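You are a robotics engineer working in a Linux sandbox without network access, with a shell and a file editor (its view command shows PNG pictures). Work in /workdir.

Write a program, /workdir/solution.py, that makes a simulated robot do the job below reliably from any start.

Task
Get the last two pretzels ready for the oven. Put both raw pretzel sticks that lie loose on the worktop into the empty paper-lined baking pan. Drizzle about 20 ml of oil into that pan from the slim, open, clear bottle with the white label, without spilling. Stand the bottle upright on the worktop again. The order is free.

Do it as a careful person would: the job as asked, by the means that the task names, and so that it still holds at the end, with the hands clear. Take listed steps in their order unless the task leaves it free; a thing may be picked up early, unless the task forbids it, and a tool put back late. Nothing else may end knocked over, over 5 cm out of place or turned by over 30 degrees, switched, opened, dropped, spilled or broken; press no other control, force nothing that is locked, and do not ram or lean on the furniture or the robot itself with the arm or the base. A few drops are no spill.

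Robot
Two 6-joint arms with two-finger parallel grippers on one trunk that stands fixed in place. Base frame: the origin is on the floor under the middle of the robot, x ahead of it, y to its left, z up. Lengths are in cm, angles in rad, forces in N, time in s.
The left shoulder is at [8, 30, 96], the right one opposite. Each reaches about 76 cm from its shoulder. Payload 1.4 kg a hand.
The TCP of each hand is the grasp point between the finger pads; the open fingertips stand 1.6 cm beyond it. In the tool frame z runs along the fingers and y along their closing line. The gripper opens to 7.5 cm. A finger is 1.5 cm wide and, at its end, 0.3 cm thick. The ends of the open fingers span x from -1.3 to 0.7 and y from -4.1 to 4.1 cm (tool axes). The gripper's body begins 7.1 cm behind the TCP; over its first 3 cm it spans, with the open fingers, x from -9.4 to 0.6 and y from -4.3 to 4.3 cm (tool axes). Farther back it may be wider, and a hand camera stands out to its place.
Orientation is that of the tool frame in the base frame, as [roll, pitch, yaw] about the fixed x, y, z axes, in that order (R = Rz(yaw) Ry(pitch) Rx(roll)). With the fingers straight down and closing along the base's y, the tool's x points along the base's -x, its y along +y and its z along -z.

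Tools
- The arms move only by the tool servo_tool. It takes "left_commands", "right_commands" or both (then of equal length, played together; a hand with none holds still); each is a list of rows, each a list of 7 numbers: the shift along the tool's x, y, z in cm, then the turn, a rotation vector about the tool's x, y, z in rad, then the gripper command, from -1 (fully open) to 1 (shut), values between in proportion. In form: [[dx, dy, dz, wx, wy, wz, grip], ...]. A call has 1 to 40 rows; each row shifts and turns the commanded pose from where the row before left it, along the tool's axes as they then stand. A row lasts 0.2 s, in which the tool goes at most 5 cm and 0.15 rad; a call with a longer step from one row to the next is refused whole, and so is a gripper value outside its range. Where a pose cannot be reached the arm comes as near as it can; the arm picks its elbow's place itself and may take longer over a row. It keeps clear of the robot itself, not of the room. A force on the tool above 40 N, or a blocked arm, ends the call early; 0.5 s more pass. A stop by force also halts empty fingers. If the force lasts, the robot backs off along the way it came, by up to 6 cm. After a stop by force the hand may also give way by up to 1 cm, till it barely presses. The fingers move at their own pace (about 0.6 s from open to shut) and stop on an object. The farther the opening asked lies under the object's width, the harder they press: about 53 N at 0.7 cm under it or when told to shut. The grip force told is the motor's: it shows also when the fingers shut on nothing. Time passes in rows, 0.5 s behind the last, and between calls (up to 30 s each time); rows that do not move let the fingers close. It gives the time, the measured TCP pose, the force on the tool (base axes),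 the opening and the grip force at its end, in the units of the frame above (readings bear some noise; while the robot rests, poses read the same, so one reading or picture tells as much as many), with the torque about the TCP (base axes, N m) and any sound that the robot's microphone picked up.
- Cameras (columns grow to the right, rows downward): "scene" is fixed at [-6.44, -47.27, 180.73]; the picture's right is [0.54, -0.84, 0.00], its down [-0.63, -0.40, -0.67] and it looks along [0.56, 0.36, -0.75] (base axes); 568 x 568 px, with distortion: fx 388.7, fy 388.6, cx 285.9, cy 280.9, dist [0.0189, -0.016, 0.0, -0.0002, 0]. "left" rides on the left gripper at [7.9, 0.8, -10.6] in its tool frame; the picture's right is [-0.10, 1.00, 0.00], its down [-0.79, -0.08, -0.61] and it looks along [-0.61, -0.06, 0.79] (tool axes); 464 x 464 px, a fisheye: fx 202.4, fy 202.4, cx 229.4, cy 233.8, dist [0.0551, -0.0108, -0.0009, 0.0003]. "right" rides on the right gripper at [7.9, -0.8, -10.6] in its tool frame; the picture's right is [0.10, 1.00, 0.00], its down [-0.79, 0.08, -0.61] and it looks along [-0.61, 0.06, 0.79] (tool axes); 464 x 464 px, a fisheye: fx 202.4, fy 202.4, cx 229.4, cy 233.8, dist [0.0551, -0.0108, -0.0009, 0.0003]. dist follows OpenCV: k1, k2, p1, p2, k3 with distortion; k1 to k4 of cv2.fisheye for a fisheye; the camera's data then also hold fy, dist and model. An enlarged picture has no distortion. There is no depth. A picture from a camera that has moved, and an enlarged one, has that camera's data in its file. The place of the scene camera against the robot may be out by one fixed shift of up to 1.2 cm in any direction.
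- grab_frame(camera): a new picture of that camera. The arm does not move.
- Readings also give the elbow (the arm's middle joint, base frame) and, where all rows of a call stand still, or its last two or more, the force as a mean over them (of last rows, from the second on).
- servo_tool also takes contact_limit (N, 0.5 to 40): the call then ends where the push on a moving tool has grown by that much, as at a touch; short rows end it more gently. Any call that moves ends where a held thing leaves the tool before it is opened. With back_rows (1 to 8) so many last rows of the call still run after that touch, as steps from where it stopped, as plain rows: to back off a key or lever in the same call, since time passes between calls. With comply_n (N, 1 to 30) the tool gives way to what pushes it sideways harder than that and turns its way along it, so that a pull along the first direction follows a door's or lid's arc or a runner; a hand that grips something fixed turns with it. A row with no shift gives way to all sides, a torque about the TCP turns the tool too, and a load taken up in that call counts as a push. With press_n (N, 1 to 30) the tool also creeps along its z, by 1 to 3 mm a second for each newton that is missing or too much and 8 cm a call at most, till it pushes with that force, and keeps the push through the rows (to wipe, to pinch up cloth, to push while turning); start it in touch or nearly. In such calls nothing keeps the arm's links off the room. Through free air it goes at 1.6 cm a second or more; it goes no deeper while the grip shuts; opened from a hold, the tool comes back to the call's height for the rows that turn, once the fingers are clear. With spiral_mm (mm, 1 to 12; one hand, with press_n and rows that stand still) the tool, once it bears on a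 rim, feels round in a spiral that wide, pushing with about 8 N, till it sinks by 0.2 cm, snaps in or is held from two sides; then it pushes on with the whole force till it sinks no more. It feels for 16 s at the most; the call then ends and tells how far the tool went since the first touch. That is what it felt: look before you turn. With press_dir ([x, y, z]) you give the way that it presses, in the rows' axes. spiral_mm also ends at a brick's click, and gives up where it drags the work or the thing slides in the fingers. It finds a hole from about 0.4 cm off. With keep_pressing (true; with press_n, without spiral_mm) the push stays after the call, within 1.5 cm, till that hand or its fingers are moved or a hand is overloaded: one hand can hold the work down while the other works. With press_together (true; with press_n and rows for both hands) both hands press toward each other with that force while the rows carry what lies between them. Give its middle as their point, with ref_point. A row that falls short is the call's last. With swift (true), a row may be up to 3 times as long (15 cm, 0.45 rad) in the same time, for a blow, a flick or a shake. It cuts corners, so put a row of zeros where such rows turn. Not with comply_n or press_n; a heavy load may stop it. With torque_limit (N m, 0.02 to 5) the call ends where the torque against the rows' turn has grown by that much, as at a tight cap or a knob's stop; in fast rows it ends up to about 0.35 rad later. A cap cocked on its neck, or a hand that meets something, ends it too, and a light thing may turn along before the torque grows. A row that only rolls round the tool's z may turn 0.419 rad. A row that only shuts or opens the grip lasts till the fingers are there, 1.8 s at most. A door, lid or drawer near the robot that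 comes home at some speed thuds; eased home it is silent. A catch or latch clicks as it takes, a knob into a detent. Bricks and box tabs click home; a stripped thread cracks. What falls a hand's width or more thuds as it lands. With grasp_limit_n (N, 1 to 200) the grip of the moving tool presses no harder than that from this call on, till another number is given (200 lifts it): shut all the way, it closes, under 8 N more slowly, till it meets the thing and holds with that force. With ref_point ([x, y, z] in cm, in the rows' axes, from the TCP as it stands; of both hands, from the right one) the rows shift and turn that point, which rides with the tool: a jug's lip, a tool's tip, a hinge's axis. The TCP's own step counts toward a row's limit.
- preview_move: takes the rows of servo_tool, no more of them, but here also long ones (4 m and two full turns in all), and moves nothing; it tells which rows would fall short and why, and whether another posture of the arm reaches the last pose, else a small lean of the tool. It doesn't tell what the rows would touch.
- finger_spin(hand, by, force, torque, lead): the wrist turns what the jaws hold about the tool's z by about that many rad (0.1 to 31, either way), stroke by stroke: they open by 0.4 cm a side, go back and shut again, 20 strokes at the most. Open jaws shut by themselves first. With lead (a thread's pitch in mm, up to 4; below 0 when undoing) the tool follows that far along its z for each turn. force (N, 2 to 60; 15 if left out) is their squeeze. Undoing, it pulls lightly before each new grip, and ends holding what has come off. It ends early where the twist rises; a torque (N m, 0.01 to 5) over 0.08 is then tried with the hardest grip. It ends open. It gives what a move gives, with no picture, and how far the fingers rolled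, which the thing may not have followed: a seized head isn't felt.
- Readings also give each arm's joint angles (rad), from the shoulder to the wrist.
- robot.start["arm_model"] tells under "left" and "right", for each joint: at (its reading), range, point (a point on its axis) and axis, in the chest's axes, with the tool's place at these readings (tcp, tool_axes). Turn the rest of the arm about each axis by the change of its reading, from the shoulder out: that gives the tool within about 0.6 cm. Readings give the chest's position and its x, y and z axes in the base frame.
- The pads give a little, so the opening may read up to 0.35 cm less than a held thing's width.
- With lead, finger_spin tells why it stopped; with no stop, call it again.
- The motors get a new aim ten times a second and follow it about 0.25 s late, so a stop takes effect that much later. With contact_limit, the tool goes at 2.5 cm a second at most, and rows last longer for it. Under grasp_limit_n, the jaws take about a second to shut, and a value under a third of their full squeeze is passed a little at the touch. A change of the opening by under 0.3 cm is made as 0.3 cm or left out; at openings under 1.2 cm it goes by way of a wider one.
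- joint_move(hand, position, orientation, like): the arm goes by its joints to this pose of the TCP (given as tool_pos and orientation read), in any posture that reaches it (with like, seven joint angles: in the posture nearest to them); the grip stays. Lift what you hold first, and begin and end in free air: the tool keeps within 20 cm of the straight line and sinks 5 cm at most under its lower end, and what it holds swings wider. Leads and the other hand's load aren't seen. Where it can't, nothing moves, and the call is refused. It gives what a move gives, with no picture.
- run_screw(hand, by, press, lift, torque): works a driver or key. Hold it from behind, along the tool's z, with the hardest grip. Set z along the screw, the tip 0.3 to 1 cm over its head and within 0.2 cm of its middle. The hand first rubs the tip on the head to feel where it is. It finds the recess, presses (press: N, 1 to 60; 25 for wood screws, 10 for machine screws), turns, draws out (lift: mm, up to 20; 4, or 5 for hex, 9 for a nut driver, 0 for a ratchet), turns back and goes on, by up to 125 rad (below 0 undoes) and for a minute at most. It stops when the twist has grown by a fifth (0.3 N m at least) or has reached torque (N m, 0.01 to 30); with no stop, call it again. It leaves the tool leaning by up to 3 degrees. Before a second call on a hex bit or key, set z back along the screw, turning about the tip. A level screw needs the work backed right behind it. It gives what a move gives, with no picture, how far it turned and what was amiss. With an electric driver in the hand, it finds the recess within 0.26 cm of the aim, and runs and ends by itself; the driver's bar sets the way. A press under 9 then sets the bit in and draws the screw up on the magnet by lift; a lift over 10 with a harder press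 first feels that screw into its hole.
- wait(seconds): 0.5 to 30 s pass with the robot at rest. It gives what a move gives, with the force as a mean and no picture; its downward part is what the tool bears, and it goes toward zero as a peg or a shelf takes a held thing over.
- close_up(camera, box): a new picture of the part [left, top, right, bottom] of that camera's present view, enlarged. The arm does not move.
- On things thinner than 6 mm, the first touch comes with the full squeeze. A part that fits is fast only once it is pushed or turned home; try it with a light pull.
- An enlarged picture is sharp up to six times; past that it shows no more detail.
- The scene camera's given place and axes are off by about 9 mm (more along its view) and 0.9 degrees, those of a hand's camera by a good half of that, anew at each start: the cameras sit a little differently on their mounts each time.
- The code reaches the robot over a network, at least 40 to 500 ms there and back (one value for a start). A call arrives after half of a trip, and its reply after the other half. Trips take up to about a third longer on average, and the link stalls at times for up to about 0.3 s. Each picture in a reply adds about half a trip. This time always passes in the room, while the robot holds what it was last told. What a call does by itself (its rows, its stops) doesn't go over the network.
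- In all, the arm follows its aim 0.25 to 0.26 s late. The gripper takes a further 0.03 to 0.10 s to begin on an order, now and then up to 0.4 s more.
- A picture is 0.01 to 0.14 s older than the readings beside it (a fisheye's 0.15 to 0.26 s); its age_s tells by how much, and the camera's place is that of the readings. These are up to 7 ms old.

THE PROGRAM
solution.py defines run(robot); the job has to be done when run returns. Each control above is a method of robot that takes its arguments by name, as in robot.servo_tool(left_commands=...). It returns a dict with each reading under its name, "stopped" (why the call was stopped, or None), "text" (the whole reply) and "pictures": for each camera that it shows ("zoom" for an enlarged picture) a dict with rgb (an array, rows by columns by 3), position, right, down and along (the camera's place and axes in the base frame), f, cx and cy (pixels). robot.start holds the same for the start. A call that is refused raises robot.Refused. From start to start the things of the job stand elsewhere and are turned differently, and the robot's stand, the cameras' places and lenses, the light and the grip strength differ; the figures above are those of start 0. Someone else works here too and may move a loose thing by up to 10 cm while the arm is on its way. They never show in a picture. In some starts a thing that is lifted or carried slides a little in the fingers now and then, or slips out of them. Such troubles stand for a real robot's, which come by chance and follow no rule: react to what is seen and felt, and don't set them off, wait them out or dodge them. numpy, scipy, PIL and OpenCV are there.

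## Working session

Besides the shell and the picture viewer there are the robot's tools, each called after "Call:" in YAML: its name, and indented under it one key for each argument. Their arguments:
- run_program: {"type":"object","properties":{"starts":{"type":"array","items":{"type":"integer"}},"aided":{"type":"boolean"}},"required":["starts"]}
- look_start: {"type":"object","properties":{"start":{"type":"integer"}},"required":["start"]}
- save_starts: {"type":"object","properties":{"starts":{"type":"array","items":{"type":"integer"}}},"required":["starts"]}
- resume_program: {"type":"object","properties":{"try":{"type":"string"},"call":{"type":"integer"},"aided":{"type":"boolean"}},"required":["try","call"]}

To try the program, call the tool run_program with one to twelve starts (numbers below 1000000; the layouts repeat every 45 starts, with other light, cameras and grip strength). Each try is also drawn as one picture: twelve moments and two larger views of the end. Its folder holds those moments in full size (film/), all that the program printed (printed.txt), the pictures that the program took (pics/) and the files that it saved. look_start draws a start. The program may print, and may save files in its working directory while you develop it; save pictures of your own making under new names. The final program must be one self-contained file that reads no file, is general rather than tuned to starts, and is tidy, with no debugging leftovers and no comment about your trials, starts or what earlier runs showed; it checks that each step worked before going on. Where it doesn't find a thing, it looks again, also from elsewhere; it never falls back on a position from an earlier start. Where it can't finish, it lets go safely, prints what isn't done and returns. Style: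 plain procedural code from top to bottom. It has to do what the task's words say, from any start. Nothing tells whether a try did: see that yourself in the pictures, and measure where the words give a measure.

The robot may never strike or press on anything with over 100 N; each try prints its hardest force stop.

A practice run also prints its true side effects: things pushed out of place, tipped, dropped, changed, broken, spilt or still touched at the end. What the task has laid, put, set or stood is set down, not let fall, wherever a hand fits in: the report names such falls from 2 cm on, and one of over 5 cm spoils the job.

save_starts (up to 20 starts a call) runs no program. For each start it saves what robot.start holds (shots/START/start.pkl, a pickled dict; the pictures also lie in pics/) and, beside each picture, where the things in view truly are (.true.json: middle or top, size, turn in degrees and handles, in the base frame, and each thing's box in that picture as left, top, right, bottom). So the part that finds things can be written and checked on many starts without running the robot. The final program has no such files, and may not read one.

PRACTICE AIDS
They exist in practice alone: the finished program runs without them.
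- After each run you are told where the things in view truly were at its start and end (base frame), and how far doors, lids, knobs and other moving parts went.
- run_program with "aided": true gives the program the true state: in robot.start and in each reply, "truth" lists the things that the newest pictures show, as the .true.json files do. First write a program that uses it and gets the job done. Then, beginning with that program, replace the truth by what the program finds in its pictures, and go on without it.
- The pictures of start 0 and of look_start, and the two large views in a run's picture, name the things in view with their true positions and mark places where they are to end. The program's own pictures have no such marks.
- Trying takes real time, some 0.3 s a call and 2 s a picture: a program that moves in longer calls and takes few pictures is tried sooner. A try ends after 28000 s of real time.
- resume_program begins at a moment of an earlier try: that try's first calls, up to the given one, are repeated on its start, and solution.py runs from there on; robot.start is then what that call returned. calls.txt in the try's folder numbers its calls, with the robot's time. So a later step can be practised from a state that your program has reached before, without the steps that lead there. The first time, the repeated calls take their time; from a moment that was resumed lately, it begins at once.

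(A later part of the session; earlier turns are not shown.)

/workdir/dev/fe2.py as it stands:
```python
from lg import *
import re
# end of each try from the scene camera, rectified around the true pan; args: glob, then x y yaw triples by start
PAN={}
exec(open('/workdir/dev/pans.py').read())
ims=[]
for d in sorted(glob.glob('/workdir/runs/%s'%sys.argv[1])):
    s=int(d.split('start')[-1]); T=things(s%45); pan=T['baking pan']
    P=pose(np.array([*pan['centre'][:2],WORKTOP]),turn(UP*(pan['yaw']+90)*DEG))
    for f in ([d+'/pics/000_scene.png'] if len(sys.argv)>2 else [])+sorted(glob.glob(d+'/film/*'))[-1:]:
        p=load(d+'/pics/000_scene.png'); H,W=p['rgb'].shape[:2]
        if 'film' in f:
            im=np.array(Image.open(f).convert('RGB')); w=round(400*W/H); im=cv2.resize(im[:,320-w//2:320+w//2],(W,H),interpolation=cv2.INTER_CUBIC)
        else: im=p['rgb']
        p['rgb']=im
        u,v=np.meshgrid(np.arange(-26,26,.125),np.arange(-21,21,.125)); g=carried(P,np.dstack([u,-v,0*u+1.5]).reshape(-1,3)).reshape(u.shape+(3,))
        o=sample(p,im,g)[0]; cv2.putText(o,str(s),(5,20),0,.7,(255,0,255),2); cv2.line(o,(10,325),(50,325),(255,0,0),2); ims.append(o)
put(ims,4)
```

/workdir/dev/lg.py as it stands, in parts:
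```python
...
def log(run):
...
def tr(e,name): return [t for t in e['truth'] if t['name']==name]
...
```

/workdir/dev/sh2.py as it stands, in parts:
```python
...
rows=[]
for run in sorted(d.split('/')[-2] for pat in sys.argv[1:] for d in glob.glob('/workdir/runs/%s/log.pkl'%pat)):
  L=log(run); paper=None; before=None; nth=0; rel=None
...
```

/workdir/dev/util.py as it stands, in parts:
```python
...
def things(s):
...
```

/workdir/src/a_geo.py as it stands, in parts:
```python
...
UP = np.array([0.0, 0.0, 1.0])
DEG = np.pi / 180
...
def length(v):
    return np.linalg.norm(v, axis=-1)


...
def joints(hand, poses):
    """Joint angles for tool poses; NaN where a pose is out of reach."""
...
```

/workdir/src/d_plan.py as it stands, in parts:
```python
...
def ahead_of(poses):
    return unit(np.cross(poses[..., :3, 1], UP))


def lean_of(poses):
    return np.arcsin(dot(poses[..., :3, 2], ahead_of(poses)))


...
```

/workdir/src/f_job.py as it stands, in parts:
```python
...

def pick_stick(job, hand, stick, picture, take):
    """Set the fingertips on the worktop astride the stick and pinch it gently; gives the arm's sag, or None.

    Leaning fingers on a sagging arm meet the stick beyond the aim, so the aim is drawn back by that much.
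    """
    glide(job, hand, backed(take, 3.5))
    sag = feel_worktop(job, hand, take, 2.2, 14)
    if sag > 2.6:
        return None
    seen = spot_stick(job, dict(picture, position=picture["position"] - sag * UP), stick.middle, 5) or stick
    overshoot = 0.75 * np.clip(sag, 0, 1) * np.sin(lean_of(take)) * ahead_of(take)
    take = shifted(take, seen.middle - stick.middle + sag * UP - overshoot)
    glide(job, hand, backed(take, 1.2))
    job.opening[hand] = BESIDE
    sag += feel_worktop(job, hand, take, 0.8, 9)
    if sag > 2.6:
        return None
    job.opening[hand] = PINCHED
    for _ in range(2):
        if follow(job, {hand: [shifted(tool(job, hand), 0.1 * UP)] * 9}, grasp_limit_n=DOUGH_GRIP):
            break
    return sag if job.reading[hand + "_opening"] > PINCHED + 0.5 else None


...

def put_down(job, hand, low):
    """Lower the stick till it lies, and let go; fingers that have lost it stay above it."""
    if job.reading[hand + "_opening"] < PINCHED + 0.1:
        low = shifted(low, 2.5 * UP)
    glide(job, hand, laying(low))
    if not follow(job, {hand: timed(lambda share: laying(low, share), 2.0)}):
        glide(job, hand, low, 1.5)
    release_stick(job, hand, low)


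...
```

Call:
run_program:
  starts: [88859,862462,17913,460293,4506,4526,4510,4532,4512,4514]
  aided: true

```text
start 88859: the program ran to its end; ended at 114 s after 68 calls; force stops 0; side effects: none; picture: runs/045_start88859/film.png
truly, at the start (base frame, cm): pretzel stick middle [49.2, 15.9, 92.8]; baking pan middle [61.0, -13.0, 92.7], turned -90.0 degrees; pretzel stick middle [58.7, 13.7, 92.9]; oil bottle middle [49.2, -35.0, 102.1], turned -23.0 degrees; worktop top [74.0, -64.0, 91.8], turned -90.0 degrees; gap cover strip middle [65.1, 30.2, 91.2], turned -90.0 degrees; cutlery drawer middle [62.5, -42.2, 77.0], slid to 0.0 (shut 0.0, open 40.0); parchment sheet middle [61.6, -12.4, 92.7], its own corners [[41.3, 0.9, 94.0], [41.5, -25.8, 93.9], [81.7, -25.9, 94.0], [81.7, 0.9, 94.6]], 99% lying open; oil bottle cap middle [57.0, -55.0, 92.5], turned -90.0 degrees; utensil drawer middle [62.4, 5.6, 77.0], slid to 0.0 (shut 0.0, open 40.0)
truly, at the end (base frame, cm): pretzel stick middle [55.8, -10.4, 93.6]; baking pan middle [61.0, -13.0, 92.7], turned -90.0 degrees; pretzel stick middle [51.0, -9.2, 93.5]; oil bottle middle [49.2, -35.0, 102.1], turned -23.0 degrees; worktop top [74.0, -64.0, 91.8], turned -90.0 degrees
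truly, parts that move: cutlery drawer slides from 0 (shut) to 400 (open) mm: 0 at the start, 0 to 0 on the way, 0 at the end; utensil drawer slides from 0 (shut) to 400 (open) mm: 0 at the start, 0 to 0 on the way, 0 at the end; corn starch box flap turns from 0 (shut) to 170 (open) degrees: 100 at the start, 100 to 100 on the way, 100 at the end; baking soda box flap turns from 0 (shut) to 170 (open) degrees: 84 at the start, 84 to 84 on the way, 84 at the end; right front burner knob turns from 0 (shut) to 290 (open) degrees: 0 at the start, 0 to 0 on the way, 0 at the end
Sticks laid in the pan: 2. Oil poured: 20.0 ml.
real 360 s

start 862462: the program ran to its end; ended at 126 s after 69 calls; force stops 0; side effects: none; picture: runs/045_start862462/film.png
truly, at the start (base frame, cm): pretzel stick middle [44.2, 10.9, 92.8]; baking pan middle [53.8, -16.1, 92.7], turned -84.0 degrees; pretzel stick middle [53.7, 8.7, 92.9]; oil bottle middle [56.5, -41.9, 102.1], turned -149.0 degrees; worktop top [69.0, -69.0, 91.8], turned -90.0 degrees; gap cover strip middle [60.1, 25.2, 91.2], turned -90.0 degrees; oil bottle cap middle [52.0, -60.0, 92.5], turned -90.0 degrees; cutlery drawer middle [57.5, -47.2, 77.0], slid to 0.0 (shut 0.0, open 40.0); parchment sheet middle [54.3, -15.5, 92.7], its own corners [[32.7, -4.4, 94.0], [35.8, -30.9, 93.9], [75.7, -26.6, 94.0], [72.9, 0.0, 94.6]], 100% lying open
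truly, at the end (base frame, cm): pretzel stick middle [53.5, -15.9, 93.4]; baking pan middle [53.8, -16.1, 92.7], turned -84.0 degrees; pretzel stick middle [62.5, -23.3, 93.6]; oil bottle middle [56.5, -41.9, 102.1], turned -149.0 degrees; worktop top [69.0, -69.0, 91.8], turned -90.0 degrees; parchment sheet middle [54.3, -14.6, 92.8], its own corners [[32.6, -4.3, 94.4], [36.4, -30.8, 93.6], [76.0, -24.9, 94.3], [72.5, 1.6, 94.6]], 99% lying open; gap cover strip middle [60.1, 25.2, 91.2], turned -90.0 degrees; hood light switch middle [53.6, 44.1, 151.4], turned to 10.0 degrees (shut -10.0, open 10.0)
truly, parts that move: cutlery drawer slides from 0 (shut) to 400 (open) mm: 0 at the start, 0 to 0 on the way, 0 at the end; hood light switch turns from -10 (shut) to 10 (open) degrees: 10 at the start, 10 to 10 on the way, 10 at the end; utensil drawer slides from 0 (shut) to 400 (open) mm: 0 at the start, 0 to 0 on the way, 0 at the end; corn starch box flap turns from 0 (shut) to 170 (open) degrees: 100 at the start, 100 to 100 on the way, 100 at the end; baking soda box flap turns from 0 (shut) to 170 (open) degrees: 84 at the start, 84 to 84 on the way, 84 at the end
Sticks laid in the pan: 2. Oil poured: 20.0 ml.
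real 357 s

start 17913: the program ran to its end; ended at 146 s after 66 calls; force stops 0; side effects: none; picture: runs/045_start17913/film.png
truly, at the start (base frame, cm): pretzel stick middle [44.2, 10.9, 92.8]; baking pan middle [56.0, -18.0, 92.7], turned -90.0 degrees; pretzel stick middle [53.7, 8.7, 92.9]; oil bottle middle [57.0, -41.0, 102.1], turned -51.0 degrees; gap cover strip middle [60.1, 25.2, 91.2], turned -90.0 degrees; cutlery drawer middle [57.5, -47.2, 77.0], slid to 0.0 (shut 0.0, open 40.0); parchment sheet middle [56.6, -17.4, 92.7], its own corners [[36.3, -4.1, 94.0], [36.5, -30.8, 93.9], [76.7, -30.9, 94.0], [76.7, -4.1, 94.6]], 99% lying open
truly, at the end (base frame, cm): pretzel stick middle [60.1, -22.2, 93.3]; baking pan middle [56.0, -18.0, 92.7], turned -90.0 degrees; pretzel stick middle [55.9, -17.0, 93.4]; oil bottle middle [57.0, -41.0, 102.1], turned -51.0 degrees; worktop top [69.0, -69.0, 91.8], turned -90.0 degrees; parchment sheet middle [54.0, -18.0, 93.2], its own corners [[37.1, -0.7, 95.1], [32.3, -26.9, 96.6], [71.1, -35.0, 94.8], [76.4, -9.3, 94.6]], 97% lying open; hood light switch middle [53.6, 44.1, 151.4], turned to 10.0 degrees (shut -10.0, open 10.0); gap cover strip middle [60.1, 25.2, 91.2], turned -90.0 degrees
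truly, parts that move: cutlery drawer slides from 0 (shut) to 400 (open) mm: 0 at the start, 0 to 0 on the way, 0 at the end; hood light switch turns from -10 (shut) to 10 (open) degrees: 10 at the start, 10 to 10 on the way, 10 at the end; utensil drawer slides from 0 (shut) to 400 (open) mm: 0 at the start, 0 to 0 on the way, 0 at the end; baking soda box flap turns from 0 (shut) to 170 (open) degrees: 84 at the start, 84 to 84 on the way, 84 at the end; right front burner knob turns from 0 (shut) to 290 (open) degrees: 0 at the start, 0 to 0 on the way, 0 at the end; corn starch box flap turns from 0 (shut) to 170 (open) degrees: 100 at the start, 100 to 100 on the way, 100 at the end
Sticks laid in the pan: 2. Oil poured: 20.0 ml.
real 368 s

start 460293: the program ran to its end; ended at 127 s after 66 calls; force stops 0; side effects: none; picture: runs/045_start460293/film.png
truly, at the start (base frame, cm): pretzel stick middle [44.2, 20.9, 92.8]; baking pan middle [50.9, -10.3, 92.7], turned -98.0 degrees; pretzel stick middle [53.7, 18.7, 92.9]; oil bottle middle [47.2, -40.9, 102.1], turned 110.0 degrees; worktop top [69.0, -59.0, 91.8], turned -90.0 degrees; oil bottle cap middle [52.0, -50.0, 92.5], turned -90.0 degrees; cutlery drawer middle [57.5, -37.2, 77.0], slid to 0.0 (shut 0.0, open 40.0); gap cover strip middle [60.1, 35.2, 91.2], turned -90.0 degrees; utensil drawer middle [57.4, 10.6, 77.0], slid to 0.0 (shut 0.0, open 40.0); parchment sheet middle [51.6, -9.8, 92.7], its own corners [[33.2, 6.2, 93.9], [29.9, -20.3, 94.0], [69.6, -25.9, 94.0], [73.4, 0.6, 94.6]], 100% lying open; pastry brush middle [65.0, -52.0, 92.4], turned -86.0 degrees; ramekin middle [71.0, -35.0, 94.1], turned -90.0 degrees
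truly, at the end (base frame, cm): pretzel stick middle [45.9, -9.1, 93.3]; baking pan middle [50.9, -10.3, 92.7], turned -98.0 degrees; pretzel stick middle [58.8, -8.8, 93.4]; oil bottle middle [47.2, -40.9, 102.1], turned 110.0 degrees; worktop top [69.0, -59.0, 91.8], turned -90.0 degrees; parchment sheet middle [52.8, -13.6, 93.1], its own corners [[33.8, 1.6, 92.7], [31.3, -24.9, 94.0], [71.8, -28.7, 93.8], [73.2, -2.0, 95.1]], 99% lying open; oil bottle cap middle [52.0, -50.0, 92.5], turned -90.0 degrees; gap cover strip middle [60.1, 35.2, 91.2], turned -90.0 degrees
truly, parts that move: cutlery drawer slides from 0 (shut) to 400 (open) mm: 0 at the start, 0 to 0 on the way, 0 at the end; utensil drawer slides from 0 (shut) to 400 (open) mm: 0 at the start, 0 to 0 on the way, 0 at the end; corn starch box flap turns from 0 (shut) to 170 (open) degrees: 100 at the start, 100 to 100 on the way, 100 at the end; baking soda box flap turns from 0 (shut) to 170 (open) degrees: 84 at the start, 84 to 84 on the way, 84 at the end
Sticks laid in the pan: 2. Oil poured: 20.0 ml.
real 376 s

start 4506: the program ran to its end; ended at 119 s after 71 calls; force stops 0; side effects: none; picture: runs/045_start4506/film.png
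truly, at the start (base frame, cm): pretzel stick middle [49.2, 15.9, 92.8]; baking pan middle [61.0, -13.0, 92.7], turned -90.0 degrees; pretzel stick middle [58.7, 13.7, 92.9]; oil bottle middle [44.9, -33.0, 102.1], turned -19.0 degrees; worktop top [74.0, -64.0, 91.8], turned -90.0 degrees; parchment sheet middle [61.6, -12.4, 92.7], its own corners [[41.3, 0.9, 94.0], [41.5, -25.8, 93.9], [81.7, -25.9, 94.0], [81.7, 0.9, 94.6]], 99% lying open; gap cover strip middle [65.1, 30.2, 91.2], turned -90.0 degrees; cutlery drawer middle [62.5, -42.2, 77.0], slid to 0.0 (shut 0.0, open 40.0); oil bottle cap middle [57.0, -55.0, 92.5], turned -90.0 degrees; utensil drawer middle [62.4, 5.6, 77.0], slid to 0.0 (shut 0.0, open 40.0)
truly, at the end (base frame, cm): pretzel stick middle [62.9, -19.8, 93.6]; baking pan middle [61.0, -13.0, 92.7], turned -90.0 degrees; pretzel stick middle [57.8, -10.4, 93.4]; oil bottle middle [44.9, -33.0, 102.1], turned -19.0 degrees; worktop top [74.0, -64.0, 91.8], turned -90.0 degrees
truly, parts that move: cutlery drawer slides from 0 (shut) to 400 (open) mm: 0 at the start, 0 to 0 on the way, 0 at the end; utensil drawer slides from 0 (shut) to 400 (open) mm: 0 at the start, 0 to 0 on the way, 0 at the end; right front burner knob turns from 0 (shut) to 290 (open) degrees: 0 at the start, 0 to 0 on the way, 0 at the end; baking soda box flap turns from 0 (shut) to 170 (open) degrees: 84 at the start, 84 to 84 on the way, 84 at the end; corn starch box flap turns from 0 (shut) to 170 (open) degrees: 100 at the start, 100 to 100 on the way, 100 at the end
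Sticks laid in the pan: 2. Oil poured: 20.0 ml.
real 402 s

start 4526: the program ran to its end; ended at 140 s after 68 calls; force stops 0; side effects: none; picture: runs/045_start4526/film.png
truly, at the start (base frame, cm): pretzel stick middle [44.2, 10.9, 92.8]; baking pan middle [56.0, -18.0, 92.7], turned -90.0 degrees; pretzel stick middle [53.7, 8.7, 92.9]; oil bottle middle [51.5, -37.6, 102.1], turned -9.0 degrees; gap cover strip middle [60.1, 25.2, 91.2], turned -90.0 degrees; oil bottle cap middle [52.0, -60.0, 92.5], turned -90.0 degrees; cutlery drawer middle [57.5, -47.2, 77.0], slid to 0.0 (shut 0.0, open 40.0); parchment sheet middle [56.6, -17.4, 92.7], its own corners [[36.3, -4.1, 94.0], [36.5, -30.8, 93.9], [76.7, -30.9, 94.0], [76.7, -4.1, 94.6]], 99% lying open
truly, at the end (base frame, cm): pretzel stick middle [63.9, -20.7, 93.5]; baking pan middle [56.0, -18.0, 92.7], turned -90.0 degrees; pretzel stick middle [51.8, -19.1, 93.4]; oil bottle middle [51.5, -37.6, 102.1], turned -9.0 degrees; worktop top [69.0, -69.0, 91.8], turned -90.0 degrees; parchment sheet middle [56.9, -17.4, 92.7], its own corners [[36.8, -3.9, 94.1], [36.7, -30.6, 93.8], [76.8, -30.9, 94.2], [76.9, -4.1, 94.9]], 97% lying open; gap cover strip middle [60.1, 25.2, 91.2], turned -90.0 degrees; hood light switch middle [53.6, 44.1, 151.4], turned to 10.0 degrees (shut -10.0, open 10.0)
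truly, parts that move: cutlery drawer slides from 0 (shut) to 400 (open) mm: 0 at the start, 0 to 0 on the way, 0 at the end; utensil drawer slides from 0 (shut) to 400 (open) mm: 0 at the start, 0 to 0 on the way, 0 at the end; corn starch box flap turns from 0 (shut) to 170 (open) degrees: 100 at the start, 100 to 100 on the way, 100 at the end; baking soda box flap turns from 0 (shut) to 170 (open) degrees: 84 at the start, 84 to 84 on the way, 84 at the end; hood light switch turns from -10 (shut) to 10 (open) degrees: 10 at the start, 10 to 10 on the way, 10 at the end
Sticks laid in the pan: 2. Oil poured: 20.0 ml.
real 420 s

start 4510: the program ran to its end; ended at 125 s after 66 calls; force stops 0; side effects: none; picture: runs/045_start4510/film.png
truly, at the start (base frame, cm): pretzel stick middle [44.2, 15.9, 92.8]; baking pan middle [56.0, -13.0, 92.7], turned -90.0 degrees; pretzel stick middle [53.7, 13.7, 92.9]; oil bottle middle [57.2, -37.8, 102.1], turned 81.0 degrees; worktop top [69.0, -64.0, 91.8], turned -90.0 degrees; oil bottle cap middle [52.0, -55.0, 92.5], turned -90.0 degrees; gap cover strip middle [60.1, 30.2, 91.2], turned -90.0 degrees; cutlery drawer middle [57.5, -42.2, 77.0], slid to 0.0 (shut 0.0, open 40.0); utensil drawer middle [57.4, 5.6, 77.0], slid to 0.0 (shut 0.0, open 40.0); parchment sheet middle [56.6, -12.4, 92.7], its own corners [[36.3, 0.9, 94.0], [36.5, -25.8, 93.9], [76.7, -25.9, 94.0], [76.7, 0.9, 94.6]], 99% lying open; pastry brush middle [65.0, -57.0, 92.4], turned -86.0 degrees; ramekin middle [71.0, -40.0, 94.1], turned -90.0 degrees
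truly, at the end (base frame, cm): pretzel stick middle [65.8, -15.2, 93.4]; baking pan middle [56.0, -13.0, 92.7], turned -90.0 degrees; pretzel stick middle [51.0, -11.6, 93.4]; oil bottle middle [57.2, -37.8, 102.1], turned 81.0 degrees; worktop top [69.0, -64.0, 91.8], turned -90.0 degrees; gap cover strip middle [60.1, 30.2, 91.2], turned -90.0 degrees; parchment sheet middle [57.0, -12.3, 92.7], its own corners [[36.8, 1.0, 94.1], [36.9, -25.7, 93.7], [76.9, -25.8, 94.3], [76.9, 1.0, 94.9]], 97% lying open; oil bottle cap middle [52.0, -55.0, 92.5], turned -90.0 degrees
truly, parts that move: cutlery drawer slides from 0 (shut) to 400 (open) mm: 0 at the start, 0 to 0 on the way, 0 at the end; utensil drawer slides from 0 (shut) to 400 (open) mm: 0 at the start, 0 to 0 on the way, 0 at the end; corn starch box flap turns from 0 (shut) to 170 (open) degrees: 100 at the start, 100 to 100 on the way, 100 at the end; baking soda box flap turns from 0 (shut) to 170 (open) degrees: 84 at the start, 84 to 84 on the way, 84 at the end
Sticks laid in the pan: 2. Oil poured: 20.0 ml.
real 379 s

start 4532: the program ran to its end; ended at 124 s after 67 calls; force stops 0; side effects: none; picture: runs/045_start4532/film.png
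truly, at the start (base frame, cm): pretzel stick middle [44.2, 10.9, 92.8]; baking pan middle [51.6, -16.9, 92.7], turned 99.0 degrees; pretzel stick middle [53.7, 8.7, 92.9]; oil bottle middle [53.0, -49.4, 102.1], turned 126.0 degrees; worktop top [69.0, -69.0, 91.8], turned -90.0 degrees; gap cover strip middle [60.1, 25.2, 91.2], turned -90.0 degrees; oil bottle cap middle [52.0, -60.0, 92.5], turned -90.0 degrees; parchment sheet middle [51.1, -17.6, 92.7], its own corners [[73.3, -27.4, 94.0], [68.7, -1.1, 93.9], [29.1, -7.6, 94.0], [33.4, -34.0, 94.6]], 100% lying open; cutlery drawer middle [57.5, -47.2, 77.0], slid to 0.0 (shut 0.0, open 40.0)
truly, at the end (base frame, cm): pretzel stick middle [57.5, -14.5, 93.6]; baking pan middle [51.6, -16.9, 92.7], turned 99.0 degrees; pretzel stick middle [45.6, -18.6, 93.4]; oil bottle middle [53.0, -49.4, 102.1], turned 126.0 degrees; worktop top [69.0, -69.0, 91.8], turned -90.0 degrees; parchment sheet middle [50.7, -17.3, 92.7], its own corners [[72.6, -27.6, 94.1], [68.7, -1.2, 93.9], [28.8, -6.9, 93.5], [33.2, -33.3, 95.2]], 99% lying open; gap cover strip middle [60.1, 25.2, 91.2], turned -90.0 degrees; hood light switch middle [53.6, 44.1, 151.4], turned to 10.0 degrees (shut -10.0, open 10.0)
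truly, parts that move: cutlery drawer slides from 0 (shut) to 400 (open) mm: 0 at the start, 0 to 0 on the way, 0 at the end; utensil drawer slides from 0 (shut) to 400 (open) mm: 0 at the start, 0 to 0 on the way, 0 at the end; corn starch box flap turns from 0 (shut) to 170 (open) degrees: 100 at the start, 100 to 100 on the way, 100 at the end; baking soda box flap turns from 0 (shut) to 170 (open) degrees: 84 at the start, 84 to 84 on the way, 84 at the end; hood light switch turns from -10 (shut) to 10 (open) degrees: 10 at the start, 10 to 10 on the way, 10 at the end
Sticks laid in the pan: 2. Oil poured: 20.0 ml.
real 377 s

start 4512: the program ran to its end; ended at 127 s after 79 calls; force stops 0; side effects: none; picture: runs/045_start4512/film.png
truly, at the start (base frame, cm): pretzel stick middle [44.2, 20.9, 92.8]; baking pan middle [56.0, -8.0, 92.7], turned -90.0 degrees; pretzel stick middle [53.7, 18.7, 92.9]; oil bottle middle [56.5, -37.5, 102.1], turned -86.0 degrees; worktop top [69.0, -59.0, 91.8], turned -90.0 degrees; oil bottle cap middle [52.0, -50.0, 92.5], turned -90.0 degrees; cutlery drawer middle [57.5, -37.2, 77.0], slid to 0.0 (shut 0.0, open 40.0); gap cover strip middle [60.1, 35.2, 91.2], turned -90.0 degrees; utensil drawer middle [57.4, 10.6, 77.0], slid to 0.0 (shut 0.0, open 40.0); pastry brush middle [65.0, -52.0, 92.4], turned -86.0 degrees; parchment sheet middle [56.6, -7.4, 92.7], its own corners [[36.3, 5.9, 94.0], [36.5, -20.8, 93.9], [76.7, -20.9, 94.0], [76.7, 5.9, 94.6]], 99% lying open; ramekin middle [71.0, -35.0, 94.1], turned -90.0 degrees
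truly, at the end (base frame, cm): pretzel stick middle [54.7, -6.2, 93.3]; baking pan middle [56.0, -8.0, 92.7], turned -90.0 degrees; pretzel stick middle [48.1, -8.6, 93.4]; oil bottle middle [56.5, -37.5, 102.1], turned -86.0 degrees; worktop top [69.0, -59.0, 91.8], turned -90.0 degrees; oil bottle cap middle [52.0, -50.0, 92.5], turned -90.0 degrees; gap cover strip middle [60.1, 35.2, 91.2], turned -90.0 degrees; parchment sheet middle [54.3, -5.5, 93.0], its own corners [[35.5, 9.5, 95.9], [34.1, -17.2, 96.0], [73.4, -20.5, 92.2], [75.5, 6.0, 94.2]], 97% lying open
truly, parts that move: cutlery drawer slides from 0 (shut) to 400 (open) mm: 0 at the start, 0 to 0 on the way, 0 at the end; utensil drawer slides from 0 (shut) to 400 (open) mm: 0 at the start, 0 to 0 on the way, 0 at the end; right front burner knob turns from 0 (shut) to 290 (open) degrees: 0 at the start, 0 to 0 on the way, 0 at the end; corn starch box flap turns from 0 (shut) to 170 (open) degrees: 100 at the start, 100 to 100 on the way, 100 at the end; baking soda box flap turns from 0 (shut) to 170 (open) degrees: 84 at the start, 84 to 84 on the way, 84 at the end
Sticks laid in the pan: 2. Oil poured: 20.0 ml.
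real 441 s

start 4514: the program ran to its end; ended at 130 s after 72 calls; force stops 0; side effects: none; picture: runs/045_start4514/film.png
truly, at the start (base frame, cm): pretzel stick middle [49.2, 5.9, 92.8]; baking pan middle [58.4, -26.8, 92.7], turned 84.0 degrees; pretzel stick middle [58.7, 3.7, 92.9]; oil bottle middle [58.3, -58.3, 102.1], turned -106.0 degrees; worktop top [74.0, -74.0, 91.8], turned -90.0 degrees; gap cover strip middle [65.1, 20.2, 91.2], turned -90.0 degrees; oil bottle cap middle [57.0, -65.0, 92.5], turned -90.0 degrees; parchment sheet middle [57.7, -27.3, 92.7], its own corners [[76.5, -42.8, 93.9], [79.1, -16.2, 94.0], [39.3, -11.7, 94.0], [36.3, -38.3, 94.6]], 100% lying open
truly, at the end (base frame, cm): pretzel stick middle [60.1, -24.2, 93.3]; baking pan middle [58.4, -26.8, 92.7], turned 84.0 degrees; pretzel stick middle [63.5, -32.1, 93.5]; oil bottle middle [58.3, -58.3, 102.1], turned -106.0 degrees; worktop top [74.0, -74.0, 91.8], turned -90.0 degrees; parchment sheet middle [54.7, -27.0, 92.9], its own corners [[73.7, -42.0, 93.6], [76.3, -15.8, 92.2], [36.2, -11.5, 94.8], [33.0, -38.1, 94.9]], 100% lying open
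truly, parts that move: utensil drawer slides from 0 (shut) to 400 (open) mm: 0 at the start, 0 to 0 on the way, 0 at the end; corn starch box flap turns from 0 (shut) to 170 (open) degrees: 100 at the start, 100 to 100 on the way, 100 at the end; baking soda box flap turns from 0 (shut) to 170 (open) degrees: 84 at the start, 84 to 84 on the way, 84 at the end; cutlery drawer slides from 0 (shut) to 400 (open) mm: 0 at the start, 0 to 0 on the way, 0 at the end; right front burner knob turns from 0 (shut) to 290 (open) degrees: 0 at the start, 0 to 0 on the way, 0 at the end
Sticks laid in the pan: 2. Oil poured: 20.0 ml.
real 396 s
```

```bash
cd /workdir/dev; python3 fe2.py '045*'; cat > pd.py <<'E'
from lg import *
# each lay: planned pose, landed place and paper shove, in the lay's axes (ahead, left)
for run in sorted(d.split('/')[-2] for p in sys.argv[1:] for d in glob.glob('/workdir/runs/%s/log.pkl'%p)):
    L=log(run); paper=None; lays=[]; T=things(int(run.split('start')[1])%45)
    paper=T.get('parchment sheet'); n=0
    for i,e in enumerate(L):
        if e['f']=='pick_stick': take=e['a'][4]
        if e['f']=='put_down':
            hand,low=e['a'][1],e['a'][2]; n+=1
            after=[x for x in L[i:] if x['f']=='order' and tr(x,'pretzel stick')][:4]
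            pp=[tr(x,'parchment sheet')[0] for x in after if tr(x,'parchment sheet')]
            st=min((t for x in after for t in tr(x,'pretzel stick')),key=lambda t:length(np.array(t['centre'])-low[:3,3]))
            A=np.array([ahead_of(low),np.cross(UP,ahead_of(low))]); m=low[:3,3]
            o='%s #%d %s lean%3.0f cant%3.0f tcant%3.0f el%.2f stick %s'%(run[4:].replace('start','').rjust(6),n,hand[0],lean_of(low)/DEG,np.arcsin(low[2,1])/DEG,np.arcsin(take[2,1])/DEG,joints(hand,low)[2],A@(np.array(st['centre'])-m))
            if pp and paper:
                a,b=np.array(paper['corners'])[:,:2],np.array(pp[-1]['corners'])[:,:2]
                M=np.linalg.lstsq(np.c_[a,np.ones(len(a))],b,rcond=None)[0]; loc=np.append(m[:2],1)@M-m[:2]
                o+=' shove mid %s local %s turn %.0f'%(A[:,:2]@(np.array(pp[-1]['centre'])-paper['centre'])[:2],A[:,:2]@loc,(M[0,1]-M[1,0])/2/DEG); paper=pp[-1]
            print(o)
E
python3 pd.py '045*'
```

```text
 17913 #1 r lean 34 cant  0 tcant-24 el1.05 stick [-0.6 -0.1] shove mid [-0.5  0. ] local [-0.4  0. ] turn -0
 17913 #2 r lean 39 cant -5 tcant -6 el1.12 stick [-1.1  0.1] shove mid [-2.2  0. ] local [1.6 5.6] turn 60
  4506 #1 l lean 35 cant-36 tcant 15 el0.71 stick [-0.4 -1.1] shove mid [-1.2 -0.6] local [-0.9 -0.6] turn 1
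  4506 #2 r lean 38 cant  7 tcant-30 el1.04 stick [ 0.7 -0.7] shove mid [0. 0.] local [0. 0.] turn 0
  4510 #1 r lean 42 cant-15 tcant-21 el0.95 stick [ 1.1 -0.9] shove mid [ 0.3 -0.2] local [ 0.3 -0.1] turn 0
  4510 #2 l lean 42 cant 15 tcant  9 el0.87 stick [-0.2  2. ] shove mid [-0.1  0.1] local [-0.1  0.1] turn -0
  4512 #1 l lean 40 cant 19 tcant  0 el0.78 stick [-1.7  1.9] shove mid [-2.6 -0.8] local [0.6 3.8] turn 62
  4512 #2 l lean 37 cant 13 tcant  6 el0.88 stick [-1.7  1.3] shove mid [-0.2 -0.2] local [-0.6 -0.1] turn -2
  4514 #1 r lean 39 cant -2 tcant-12 el1.09 stick [-1.8  0.5] shove mid [-2.9  0.7] local [-2.9  0.8] turn 0
  4514 #2 r lean 39 cant  3 tcant-24 el0.91 stick [-0.6  0.3] shove mid [0. 0.] local [-0.  0.] turn 0
  4526 #1 r lean 39 cant -5 tcant-12 el0.88 stick [-0.  -0.7]
  4526 #2 l lean 35 cant 37 tcant  3 el0.80 stick [0.3 3.1]
  4532 #1 r lean 34 cant -5 tcant-12 el1.14 stick [ 0.1 -0.5] shove mid [-0.2  0.2] local [-0.2  0.2] turn -0
  4532 #2 l lean 38 cant 25 tcant  6 el0.81 stick [-0.5  2.4] shove mid [-0.2 -0.1] local [-0.3  0. ] turn -1
460293 #1 l lean 34 cant  4 tcant  0 el0.93 stick [0.1 1.1] shove mid [ 4.  -2.3] local [ 3.6 -2.2] turn -1
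460293 #2 l lean 42 cant 29 tcant  6 el0.90 stick [0.6 2.8] shove mid [-0.5  0.8] local [-0.8  0.5] turn 4
862462 #1 r lean 39 cant -2 tcant -3 el1.55 stick [-0.  -0.4] shove mid [0.4 0.7] local [0.4 0.6] turn 0
862462 #2 r lean 33 cant -7 tcant-24 el0.89 stick [ 0.3 -2.6] shove mid [-0.1  0.1] local [0.2 0.3] turn 2
 88859 #1 r lean 34 cant -6 tcant-30 el1.13 stick [-0.3 -1.5] shove mid [2.9 2.7] local [1.7 2. ] turn 9
 88859 #2 l lean  2 cant-34 tcant-18 el1.05 stick [-2.3 -1.1] shove mid [0. 0.] local [ 0. -0.] turn 0
```

View /tmp/m.png

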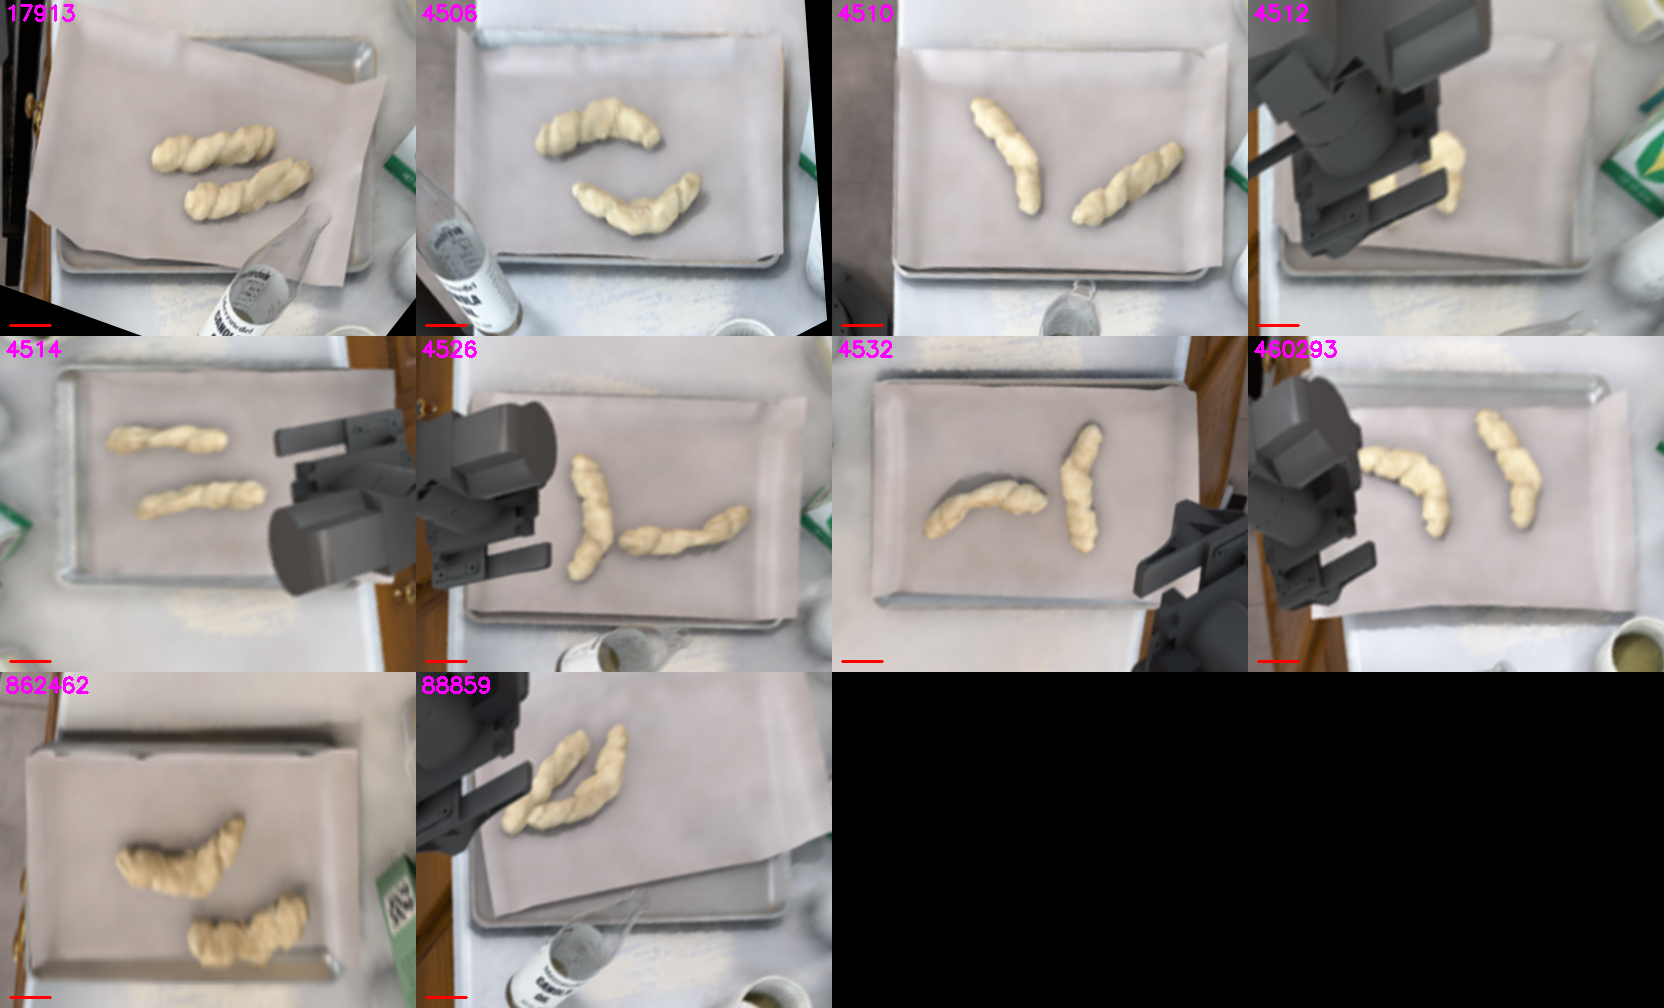

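```bash
cd /workdir/dev; cat pk.py; ls ../runs | sed 's/_.*//' | uniq -c | tail -16 | tr '\n' ' '; for r in 035 036 037 038 039 041 042 043 045; do f=$(ls -d ../runs/${r}_* | head -1); echo $r $(grep -h -E '^PINCH_AHEAD|^ASTRIDE' $f/solution.py | cut -d= -f2 | tr '\n' ' ') $(grep -h -A5 '^    flat, rest' $f/solution.py | head -3 | md5sum | cut -c1-5) $(grep -h 'overshoot =' $f/solution.py | cut -c15-25); done; python3 pk.py '045*' | cut -c1-200
```

```text
from lg import *
for run in sorted(d.split('/')[-2] for d in glob.glob('/workdir/runs/%s/log.pkl'%sys.argv[1])):
  L=log(run); out=[]
  for e in L:
    if e['f']!='order': continue
    by=[b for b in e['by'] if b not in('follow','persist')][-2:]
    if not (by[-1] in('pick_stick','ferry','put_down') or by==['put_down','glide']): continue
    r=e['r']; k=e['k']
    hand='left' if 'left_commands' in k else 'right'
    T=tool_of(e,hand)
    st=[np.array(t['centre'])-[0,0,WORKTOP] for t in r.get('truth',[]) if t['name']=='pretzel stick']
    st=min(st,key=lambda s:length(s[:2]-T[:2,3])) if st else None
    out.append('%s%.2f/z%.1f%s'%('| ' if by[-1]=='pick_stick' else '',r.get(hand+'_opening'),st[2] if st is not None else -9,'!' if r.get('stopped') else ''))
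  print(run,' '.join(out))
     12 030      12 031      12 032       7 033      12 034      10 035      12 036      12 037      12 038       8 039      12 040       3 041       1 042       3 043      12 044      10 045 035 1.0, 8.4, 3.0 5.4, 3.4, 0.9, 4.2 3953f = 2.4 b1.py b2.py b3.py b3new.py b4.py b5.py b6.py b7.py b8.py b9.py c1.py d1.py d2.py e1.py e10.py e2.py e21.py e22.py e23.py e24.py e25.py e26.py e3.py e4.py e5.py e6.py e7.py e8.py e9.py ed.py el.py fe.py fe2.py fs.py g1.py g2.py g3.py g4.py g5.py g6.py g7.py g8.py gz.py h1.py h10.py h2.py h3.py h4.py h5.py h6.py h7.py h8.py h9.py k1.py k10.py k11.py k12.py k13.py k14.py k15.py k2.py k3.py k4.py k5.py k6.py k7.py k8.py k9.py lg.py lib0.py m1.py mont.py mv.py mv2.py nopour.py o1.py o2.py ov.py p1.py p10.py p2.py p3.py p4.py p5.py p6.py p7.py p8.py p9.py pa.py pans.py pb.py pc.py pd.py pk.py probe.py q1.py q2.py q3.py rp.py s1.py s2.py sh2.py solution_v034.py solution_v040.py solution_v044.py src_v034 src_v037 st.py sticksonly.py t1.py t10.py t11.py t2.py t3.py t4.py t5.py t6.py t7.py t8.py t9.py tl.py unused.py util.py vis0.py vis1.py w1.py w10.py w2.py w3.py w4.py w5.py w6.py w7.py w8.py w9.py wrap.py x1.py xh.py xmk.sh z1.py z2.py z3.py z4.py z5.py z6.py np.
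036 1.7, 9.0, 3.0 5.4, 3.4, 0.9, 4.2 3953f = 1.2 b1.py b2.py b3.py b3new.py b4.py b5.py b6.py b7.py b8.py b9.py c1.py d1.py d2.py e1.py e10.py e2.py e21.py e22.py e23.py e24.py e25.py e26.py e3.py e4.py e5.py e6.py e7.py e8.py e9.py ed.py el.py fe.py fe2.py fs.py g1.py g2.py g3.py g4.py g5.py g6.py g7.py g8.py gz.py h1.py h10.py h2.py h3.py h4.py h5.py h6.py h7.py h8.py h9.py k1.py k10.py k11.py k12.py k13.py k14.py k15.py k2.py k3.py k4.py k5.py k6.py k7.py k8.py k9.py lg.py lib0.py m1.py mont.py mv.py mv2.py nopour.py o1.py o2.py ov.py p1.py p10.py p2.py p3.py p4.py p5.py p6.py p7.py p8.py p9.py pa.py pans.py pb.py pc.py pd.py pk.py probe.py q1.py q2.py q3.py rp.py s1.py s2.py sh2.py solution_v034.py solution_v040.py solution_v044.py src_v034 src_v037 st.py sticksonly.py t1.py t10.py t11.py t2.py t3.py t4.py t5.py t6.py t7.py t8.py t9.py tl.py unused.py util.py vis0.py vis1.py w1.py w10.py w2.py w3.py w4.py w5.py w6.py w7.py w8.py w9.py wrap.py x1.py xh.py xmk.sh z1.py z2.py z3.py z4.py z5.py z6.py np.
037 1.0, 8.8, 3.0 5.4, 3.4, 0.9, 4.2 3953f
038 1.0, 8.8, 3.0 5.4, 3.4, 0.9, 4.2 3953f = 0.9 b1.py b2.py b3.py b3new.py b4.py b5.py b6.py b7.py b8.py b9.py c1.py d1.py d2.py e1.py e10.py e2.py e21.py e22.py e23.py e24.py e25.py e26.py e3.py e4.py e5.py e6.py e7.py e8.py e9.py ed.py el.py fe.py fe2.py fs.py g1.py g2.py g3.py g4.py g5.py g6.py g7.py g8.py gz.py h1.py h10.py h2.py h3.py h4.py h5.py h6.py h7.py h8.py h9.py k1.py k10.py k11.py k12.py k13.py k14.py k15.py k2.py k3.py k4.py k5.py k6.py k7.py k8.py k9.py lg.py lib0.py m1.py mont.py mv.py mv2.py nopour.py o1.py o2.py ov.py p1.py p10.py p2.py p3.py p4.py p5.py p6.py p7.py p8.py p9.py pa.py pans.py pb.py pc.py pd.py pk.py probe.py q1.py q2.py q3.py rp.py s1.py s2.py sh2.py solution_v034.py solution_v040.py solution_v044.py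 src_v034 src_v037 st.py sticksonly.py t1.py t10.py t11.py t2.py t3.py t4.py t5.py t6.py t7.py t8.py t9.py tl.py unused.py util.py vis0.py vis1.py w1.py w10.py w2.py w3.py w4.py w5.py w6.py w7.py w8.py w9.py wrap.py x1.py xh.py xmk.sh z1.py z2.py z3.py z4.py z5.py z6.py np.
039 1.0, 8.8, 3.0 5.4, 3.4, 0.7, 4.2 3953f = 0.5 b1.py b2.py b3.py b3new.py b4.py b5.py b6.py b7.py b8.py b9.py c1.py d1.py d2.py e1.py e10.py e2.py e21.py e22.py e23.py e24.py e25.py e26.py e3.py e4.py e5.py e6.py e7.py e8.py e9.py ed.py el.py fe.py fe2.py fs.py g1.py g2.py g3.py g4.py g5.py g6.py g7.py g8.py gz.py h1.py h10.py h2.py h3.py h4.py h5.py h6.py h7.py h8.py h9.py k1.py k10.py k11.py k12.py k13.py k14.py k15.py k2.py k3.py k4.py k5.py k6.py k7.py k8.py k9.py lg.py lib0.py m1.py mont.py mv.py mv2.py nopour.py o1.py o2.py ov.py p1.py p10.py p2.py p3.py p4.py p5.py p6.py p7.py p8.py p9.py pa.py pans.py pb.py pc.py pd.py pk.py probe.py q1.py q2.py q3.py rp.py s1.py s2.py sh2.py solution_v034.py solution_v040.py solution_v044.py src_v034 src_v037 st.py sticksonly.py t1.py t10.py t11.py t2.py t3.py t4.py t5.py t6.py t7.py t8.py t9.py tl.py unused.py util.py vis0.py vis1.py w1.py w10.py w2.py w3.py w4.py w5.py w6.py w7.py w8.py w9.py wrap.py x1.py xh.py xmk.sh z1.py z2.py z3.py z4.py z5.py z6.py np.
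041 1.0, 8.8, 3.0 5.4, 3.4, 0.7, 4.2 3953f = 0.75 b1.py b2.py b3.py b3new.py b4.py b5.py b6.py b7.py b8.py b9.py c1.py d1.py d2.py e1.py e10.py e2.py e21.py e22.py e23.py e24.py e25.py e26.py e3.py e4.py e5.py e6.py e7.py e8.py e9.py ed.py el.py fe.py fe2.py fs.py g1.py g2.py g3.py g4.py g5.py g6.py g7.py g8.py gz.py h1.py h10.py h2.py h3.py h4.py h5.py h6.py h7.py h8.py h9.py k1.py k10.py k11.py k12.py k13.py k14.py k15.py k2.py k3.py k4.py k5.py k6.py k7.py k8.py k9.py lg.py lib0.py m1.py mont.py mv.py mv2.py nopour.py o1.py o2.py ov.py p1.py p10.py p2.py p3.py p4.py p5.py p6.py p7.py p8.py p9.py pa.py pans.py pb.py pc.py pd.py pk.py probe.py q1.py q2.py q3.py rp.py s1.py s2.py sh2.py solution_v034.py solution_v040.py solution_v044.py src_v034 src_v037 st.py sticksonly.py t1.py t10.py t11.py t2.py t3.py t4.py t5.py t6.py t7.py t8.py t9.py tl.py unused.py util.py vis0.py vis1.py w1.py w10.py w2.py w3.py w4.py w5.py w6.py w7.py w8.py w9.py wrap.py x1.py xh.py xmk.sh z1.py z2.py z3.py z4.py z5.py z6.py np
042 1.0, 8.8, 3.0 5.4, 3.4, 0.7, 4.2 3953f = 0.75 b1.py b2.py b3.py b3new.py b4.py b5.py b6.py b7.py b8.py b9.py c1.py d1.py d2.py e1.py e10.py e2.py e21.py e22.py e23.py e24.py e25.py e26.py e3.py e4.py e5.py e6.py e7.py e8.py e9.py ed.py el.py fe.py fe2.py fs.py g1.py g2.py g3.py g4.py g5.py g6.py g7.py g8.py gz.py h1.py h10.py h2.py h3.py h4.py h5.py h6.py h7.py h8.py h9.py k1.py k10.py k11.py k12.py k13.py k14.py k15.py k2.py k3.py k4.py k5.py k6.py k7.py k8.py k9.py lg.py lib0.py m1.py mont.py mv.py mv2.py nopour.py o1.py o2.py ov.py p1.py p10.py p2.py p3.py p4.py p5.py p6.py p7.py p8.py p9.py pa.py pans.py pb.py pc.py pd.py pk.py probe.py q1.py q2.py q3.py rp.py s1.py s2.py sh2.py solution_v034.py solution_v040.py solution_v044.py src_v034 src_v037 st.py sticksonly.py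 t1.py t10.py t11.py t2.py t3.py t4.py t5.py t6.py t7.py t8.py t9.py tl.py unused.py util.py vis0.py vis1.py w1.py w10.py w2.py w3.py w4.py w5.py w6.py w7.py w8.py w9.py wrap.py x1.py xh.py xmk.sh z1.py z2.py z3.py z4.py z5.py z6.py np
043 1.0, 8.8, 3.0 5.4, 3.4, 0.7, 4.2 3953f = 0.75 b1.py b2.py b3.py b3new.py b4.py b5.py b6.py b7.py b8.py b9.py c1.py d1.py d2.py e1.py e10.py e2.py e21.py e22.py e23.py e24.py e25.py e26.py e3.py e4.py e5.py e6.py e7.py e8.py e9.py ed.py el.py fe.py fe2.py fs.py g1.py g2.py g3.py g4.py g5.py g6.py g7.py g8.py gz.py h1.py h10.py h2.py h3.py h4.py h5.py h6.py h7.py h8.py h9.py k1.py k10.py k11.py k12.py k13.py k14.py k15.py k2.py k3.py k4.py k5.py k6.py k7.py k8.py k9.py lg.py lib0.py m1.py mont.py mv.py mv2.py nopour.py o1.py o2.py ov.py p1.py p10.py p2.py p3.py p4.py p5.py p6.py p7.py p8.py p9.py pa.py pans.py pb.py pc.py pd.py pk.py probe.py q1.py q2.py q3.py rp.py s1.py s2.py sh2.py solution_v034.py solution_v040.py solution_v044.py src_v034 src_v037 st.py sticksonly.py t1.py t10.py t11.py t2.py t3.py t4.py t5.py t6.py t7.py t8.py t9.py tl.py unused.py util.py vis0.py vis1.py w1.py w10.py w2.py w3.py w4.py w5.py w6.py w7.py w8.py w9.py wrap.py x1.py xh.py xmk.sh z1.py z2.py z3.py z4.py z5.py z6.py np
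045 1.0, 8.8, 3.0 5.4, 3.4, 0.7, 4.2 3953f = 0.75 b1.py b2.py b3.py b3new.py b4.py b5.py b6.py b7.py b8.py b9.py c1.py d1.py d2.py e1.py e10.py e2.py e21.py e22.py e23.py e24.py e25.py e26.py e3.py e4.py e5.py e6.py e7.py e8.py e9.py ed.py el.py fe.py fe2.py fs.py g1.py g2.py g3.py g4.py g5.py g6.py g7.py g8.py gz.py h1.py h10.py h2.py h3.py h4.py h5.py h6.py h7.py h8.py h9.py k1.py k10.py k11.py k12.py k13.py k14.py k15.py k2.py k3.py k4.py k5.py k6.py k7.py k8.py k9.py lg.py lib0.py m1.py mont.py mv.py mv2.py nopour.py o1.py o2.py ov.py p1.py p10.py p2.py p3.py p4.py p5.py p6.py p7.py p8.py p9.py pa.py pans.py pb.py pc.py pd.py pk.py probe.py q1.py q2.py q3.py rp.py s1.py s2.py sh2.py solution_v034.py solution_v040.py solution_v044.py src_v034 src_v037 st.py sticksonly.py t1.py t10.py t11.py t2.py t3.py t4.py t5.py t6.py t7.py t8.py t9.py tl.py unused.py util.py vis0.py vis1.py w1.py w10.py w2.py w3.py w4.py w5.py w6.py w7.py w8.py w9.py wrap.py x1.py xh.py xmk.sh z1.py z2.py z3.py z4.py z5.py z6.py np
045_start17913 | 2.08/z1.1 1.35/z13.8 1.35/z6.4 1.35/z1.9 | 2.11/z1.0 1.12/z13.7 1.12/z7.6 1.09/z1.6
045_start4506 | 2.08/z1.1 1.35/z14.6 1.35/z13.2 1.35/z7.2 1.35/z1.9 | 2.08/z1.0 1.27/z15.7 1.27/z7.6 1.27/z2.3
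045_start4510 | 2.18/z1.0 1.39/z14.2 1.36/z8.1 1.36/z2.3 | 1.72/z1.1 1.66/z13.0 1.34/z7.1 1.33/z2.2
045_start4512 | 2.28/z1.0 1.52/z12.3 1.52/z7.2 0.46/z1.8! 0.82/z1.8 | 2.15/z1.1 1.42/z12.3 1.39/z6.8 1.39/z2.1
045_start4514 | 2.40/z1.0 1.63/z14.0 1.30/z7.2 1.28/z1.7 | 2.07/z1.1 1.34/z14.0 1.32/z7.0 1.32/z2.0
045_start4526 | 2.59/z1.0 1.50/z14.2 1.47/z7.3 1.47/z2.1 | 2.11/z1.1 1.73/z15.5 1.70/z8.8 1.38/z2.3
045_start4532 | 2.24/z1.0 1.49/z15.5 1.49/z7.6 1.19/z2.3 | 2.11/z1.1 1.52/z13.0 1.52/z15.8 1.52/z8.3 1.52/z1.9
045_start460293 | 2.46/z1.0 1.74/z14.1 1.39/z6.0 1.39/z1.9 | 2.09/z1.1 1.36/z13.5 1.33/z7.5 1.33/z1.9
045_start862462 | 2.38/z1.0 1.52/z15.4 1.50/z7.9 1.50/z1.9 | 1.78/z1.1 1.02/z13.6 0.80/z7.3! 0.80/z5.2 0.80/z2.1
045_start88859 | 1.92/z1.0 1.20/z14.5 1.18/z6.4 1.18/z2.1 | 2.11/z1.1 1.38/z15.3 1.35/z7.5 1.35/z2.0
```

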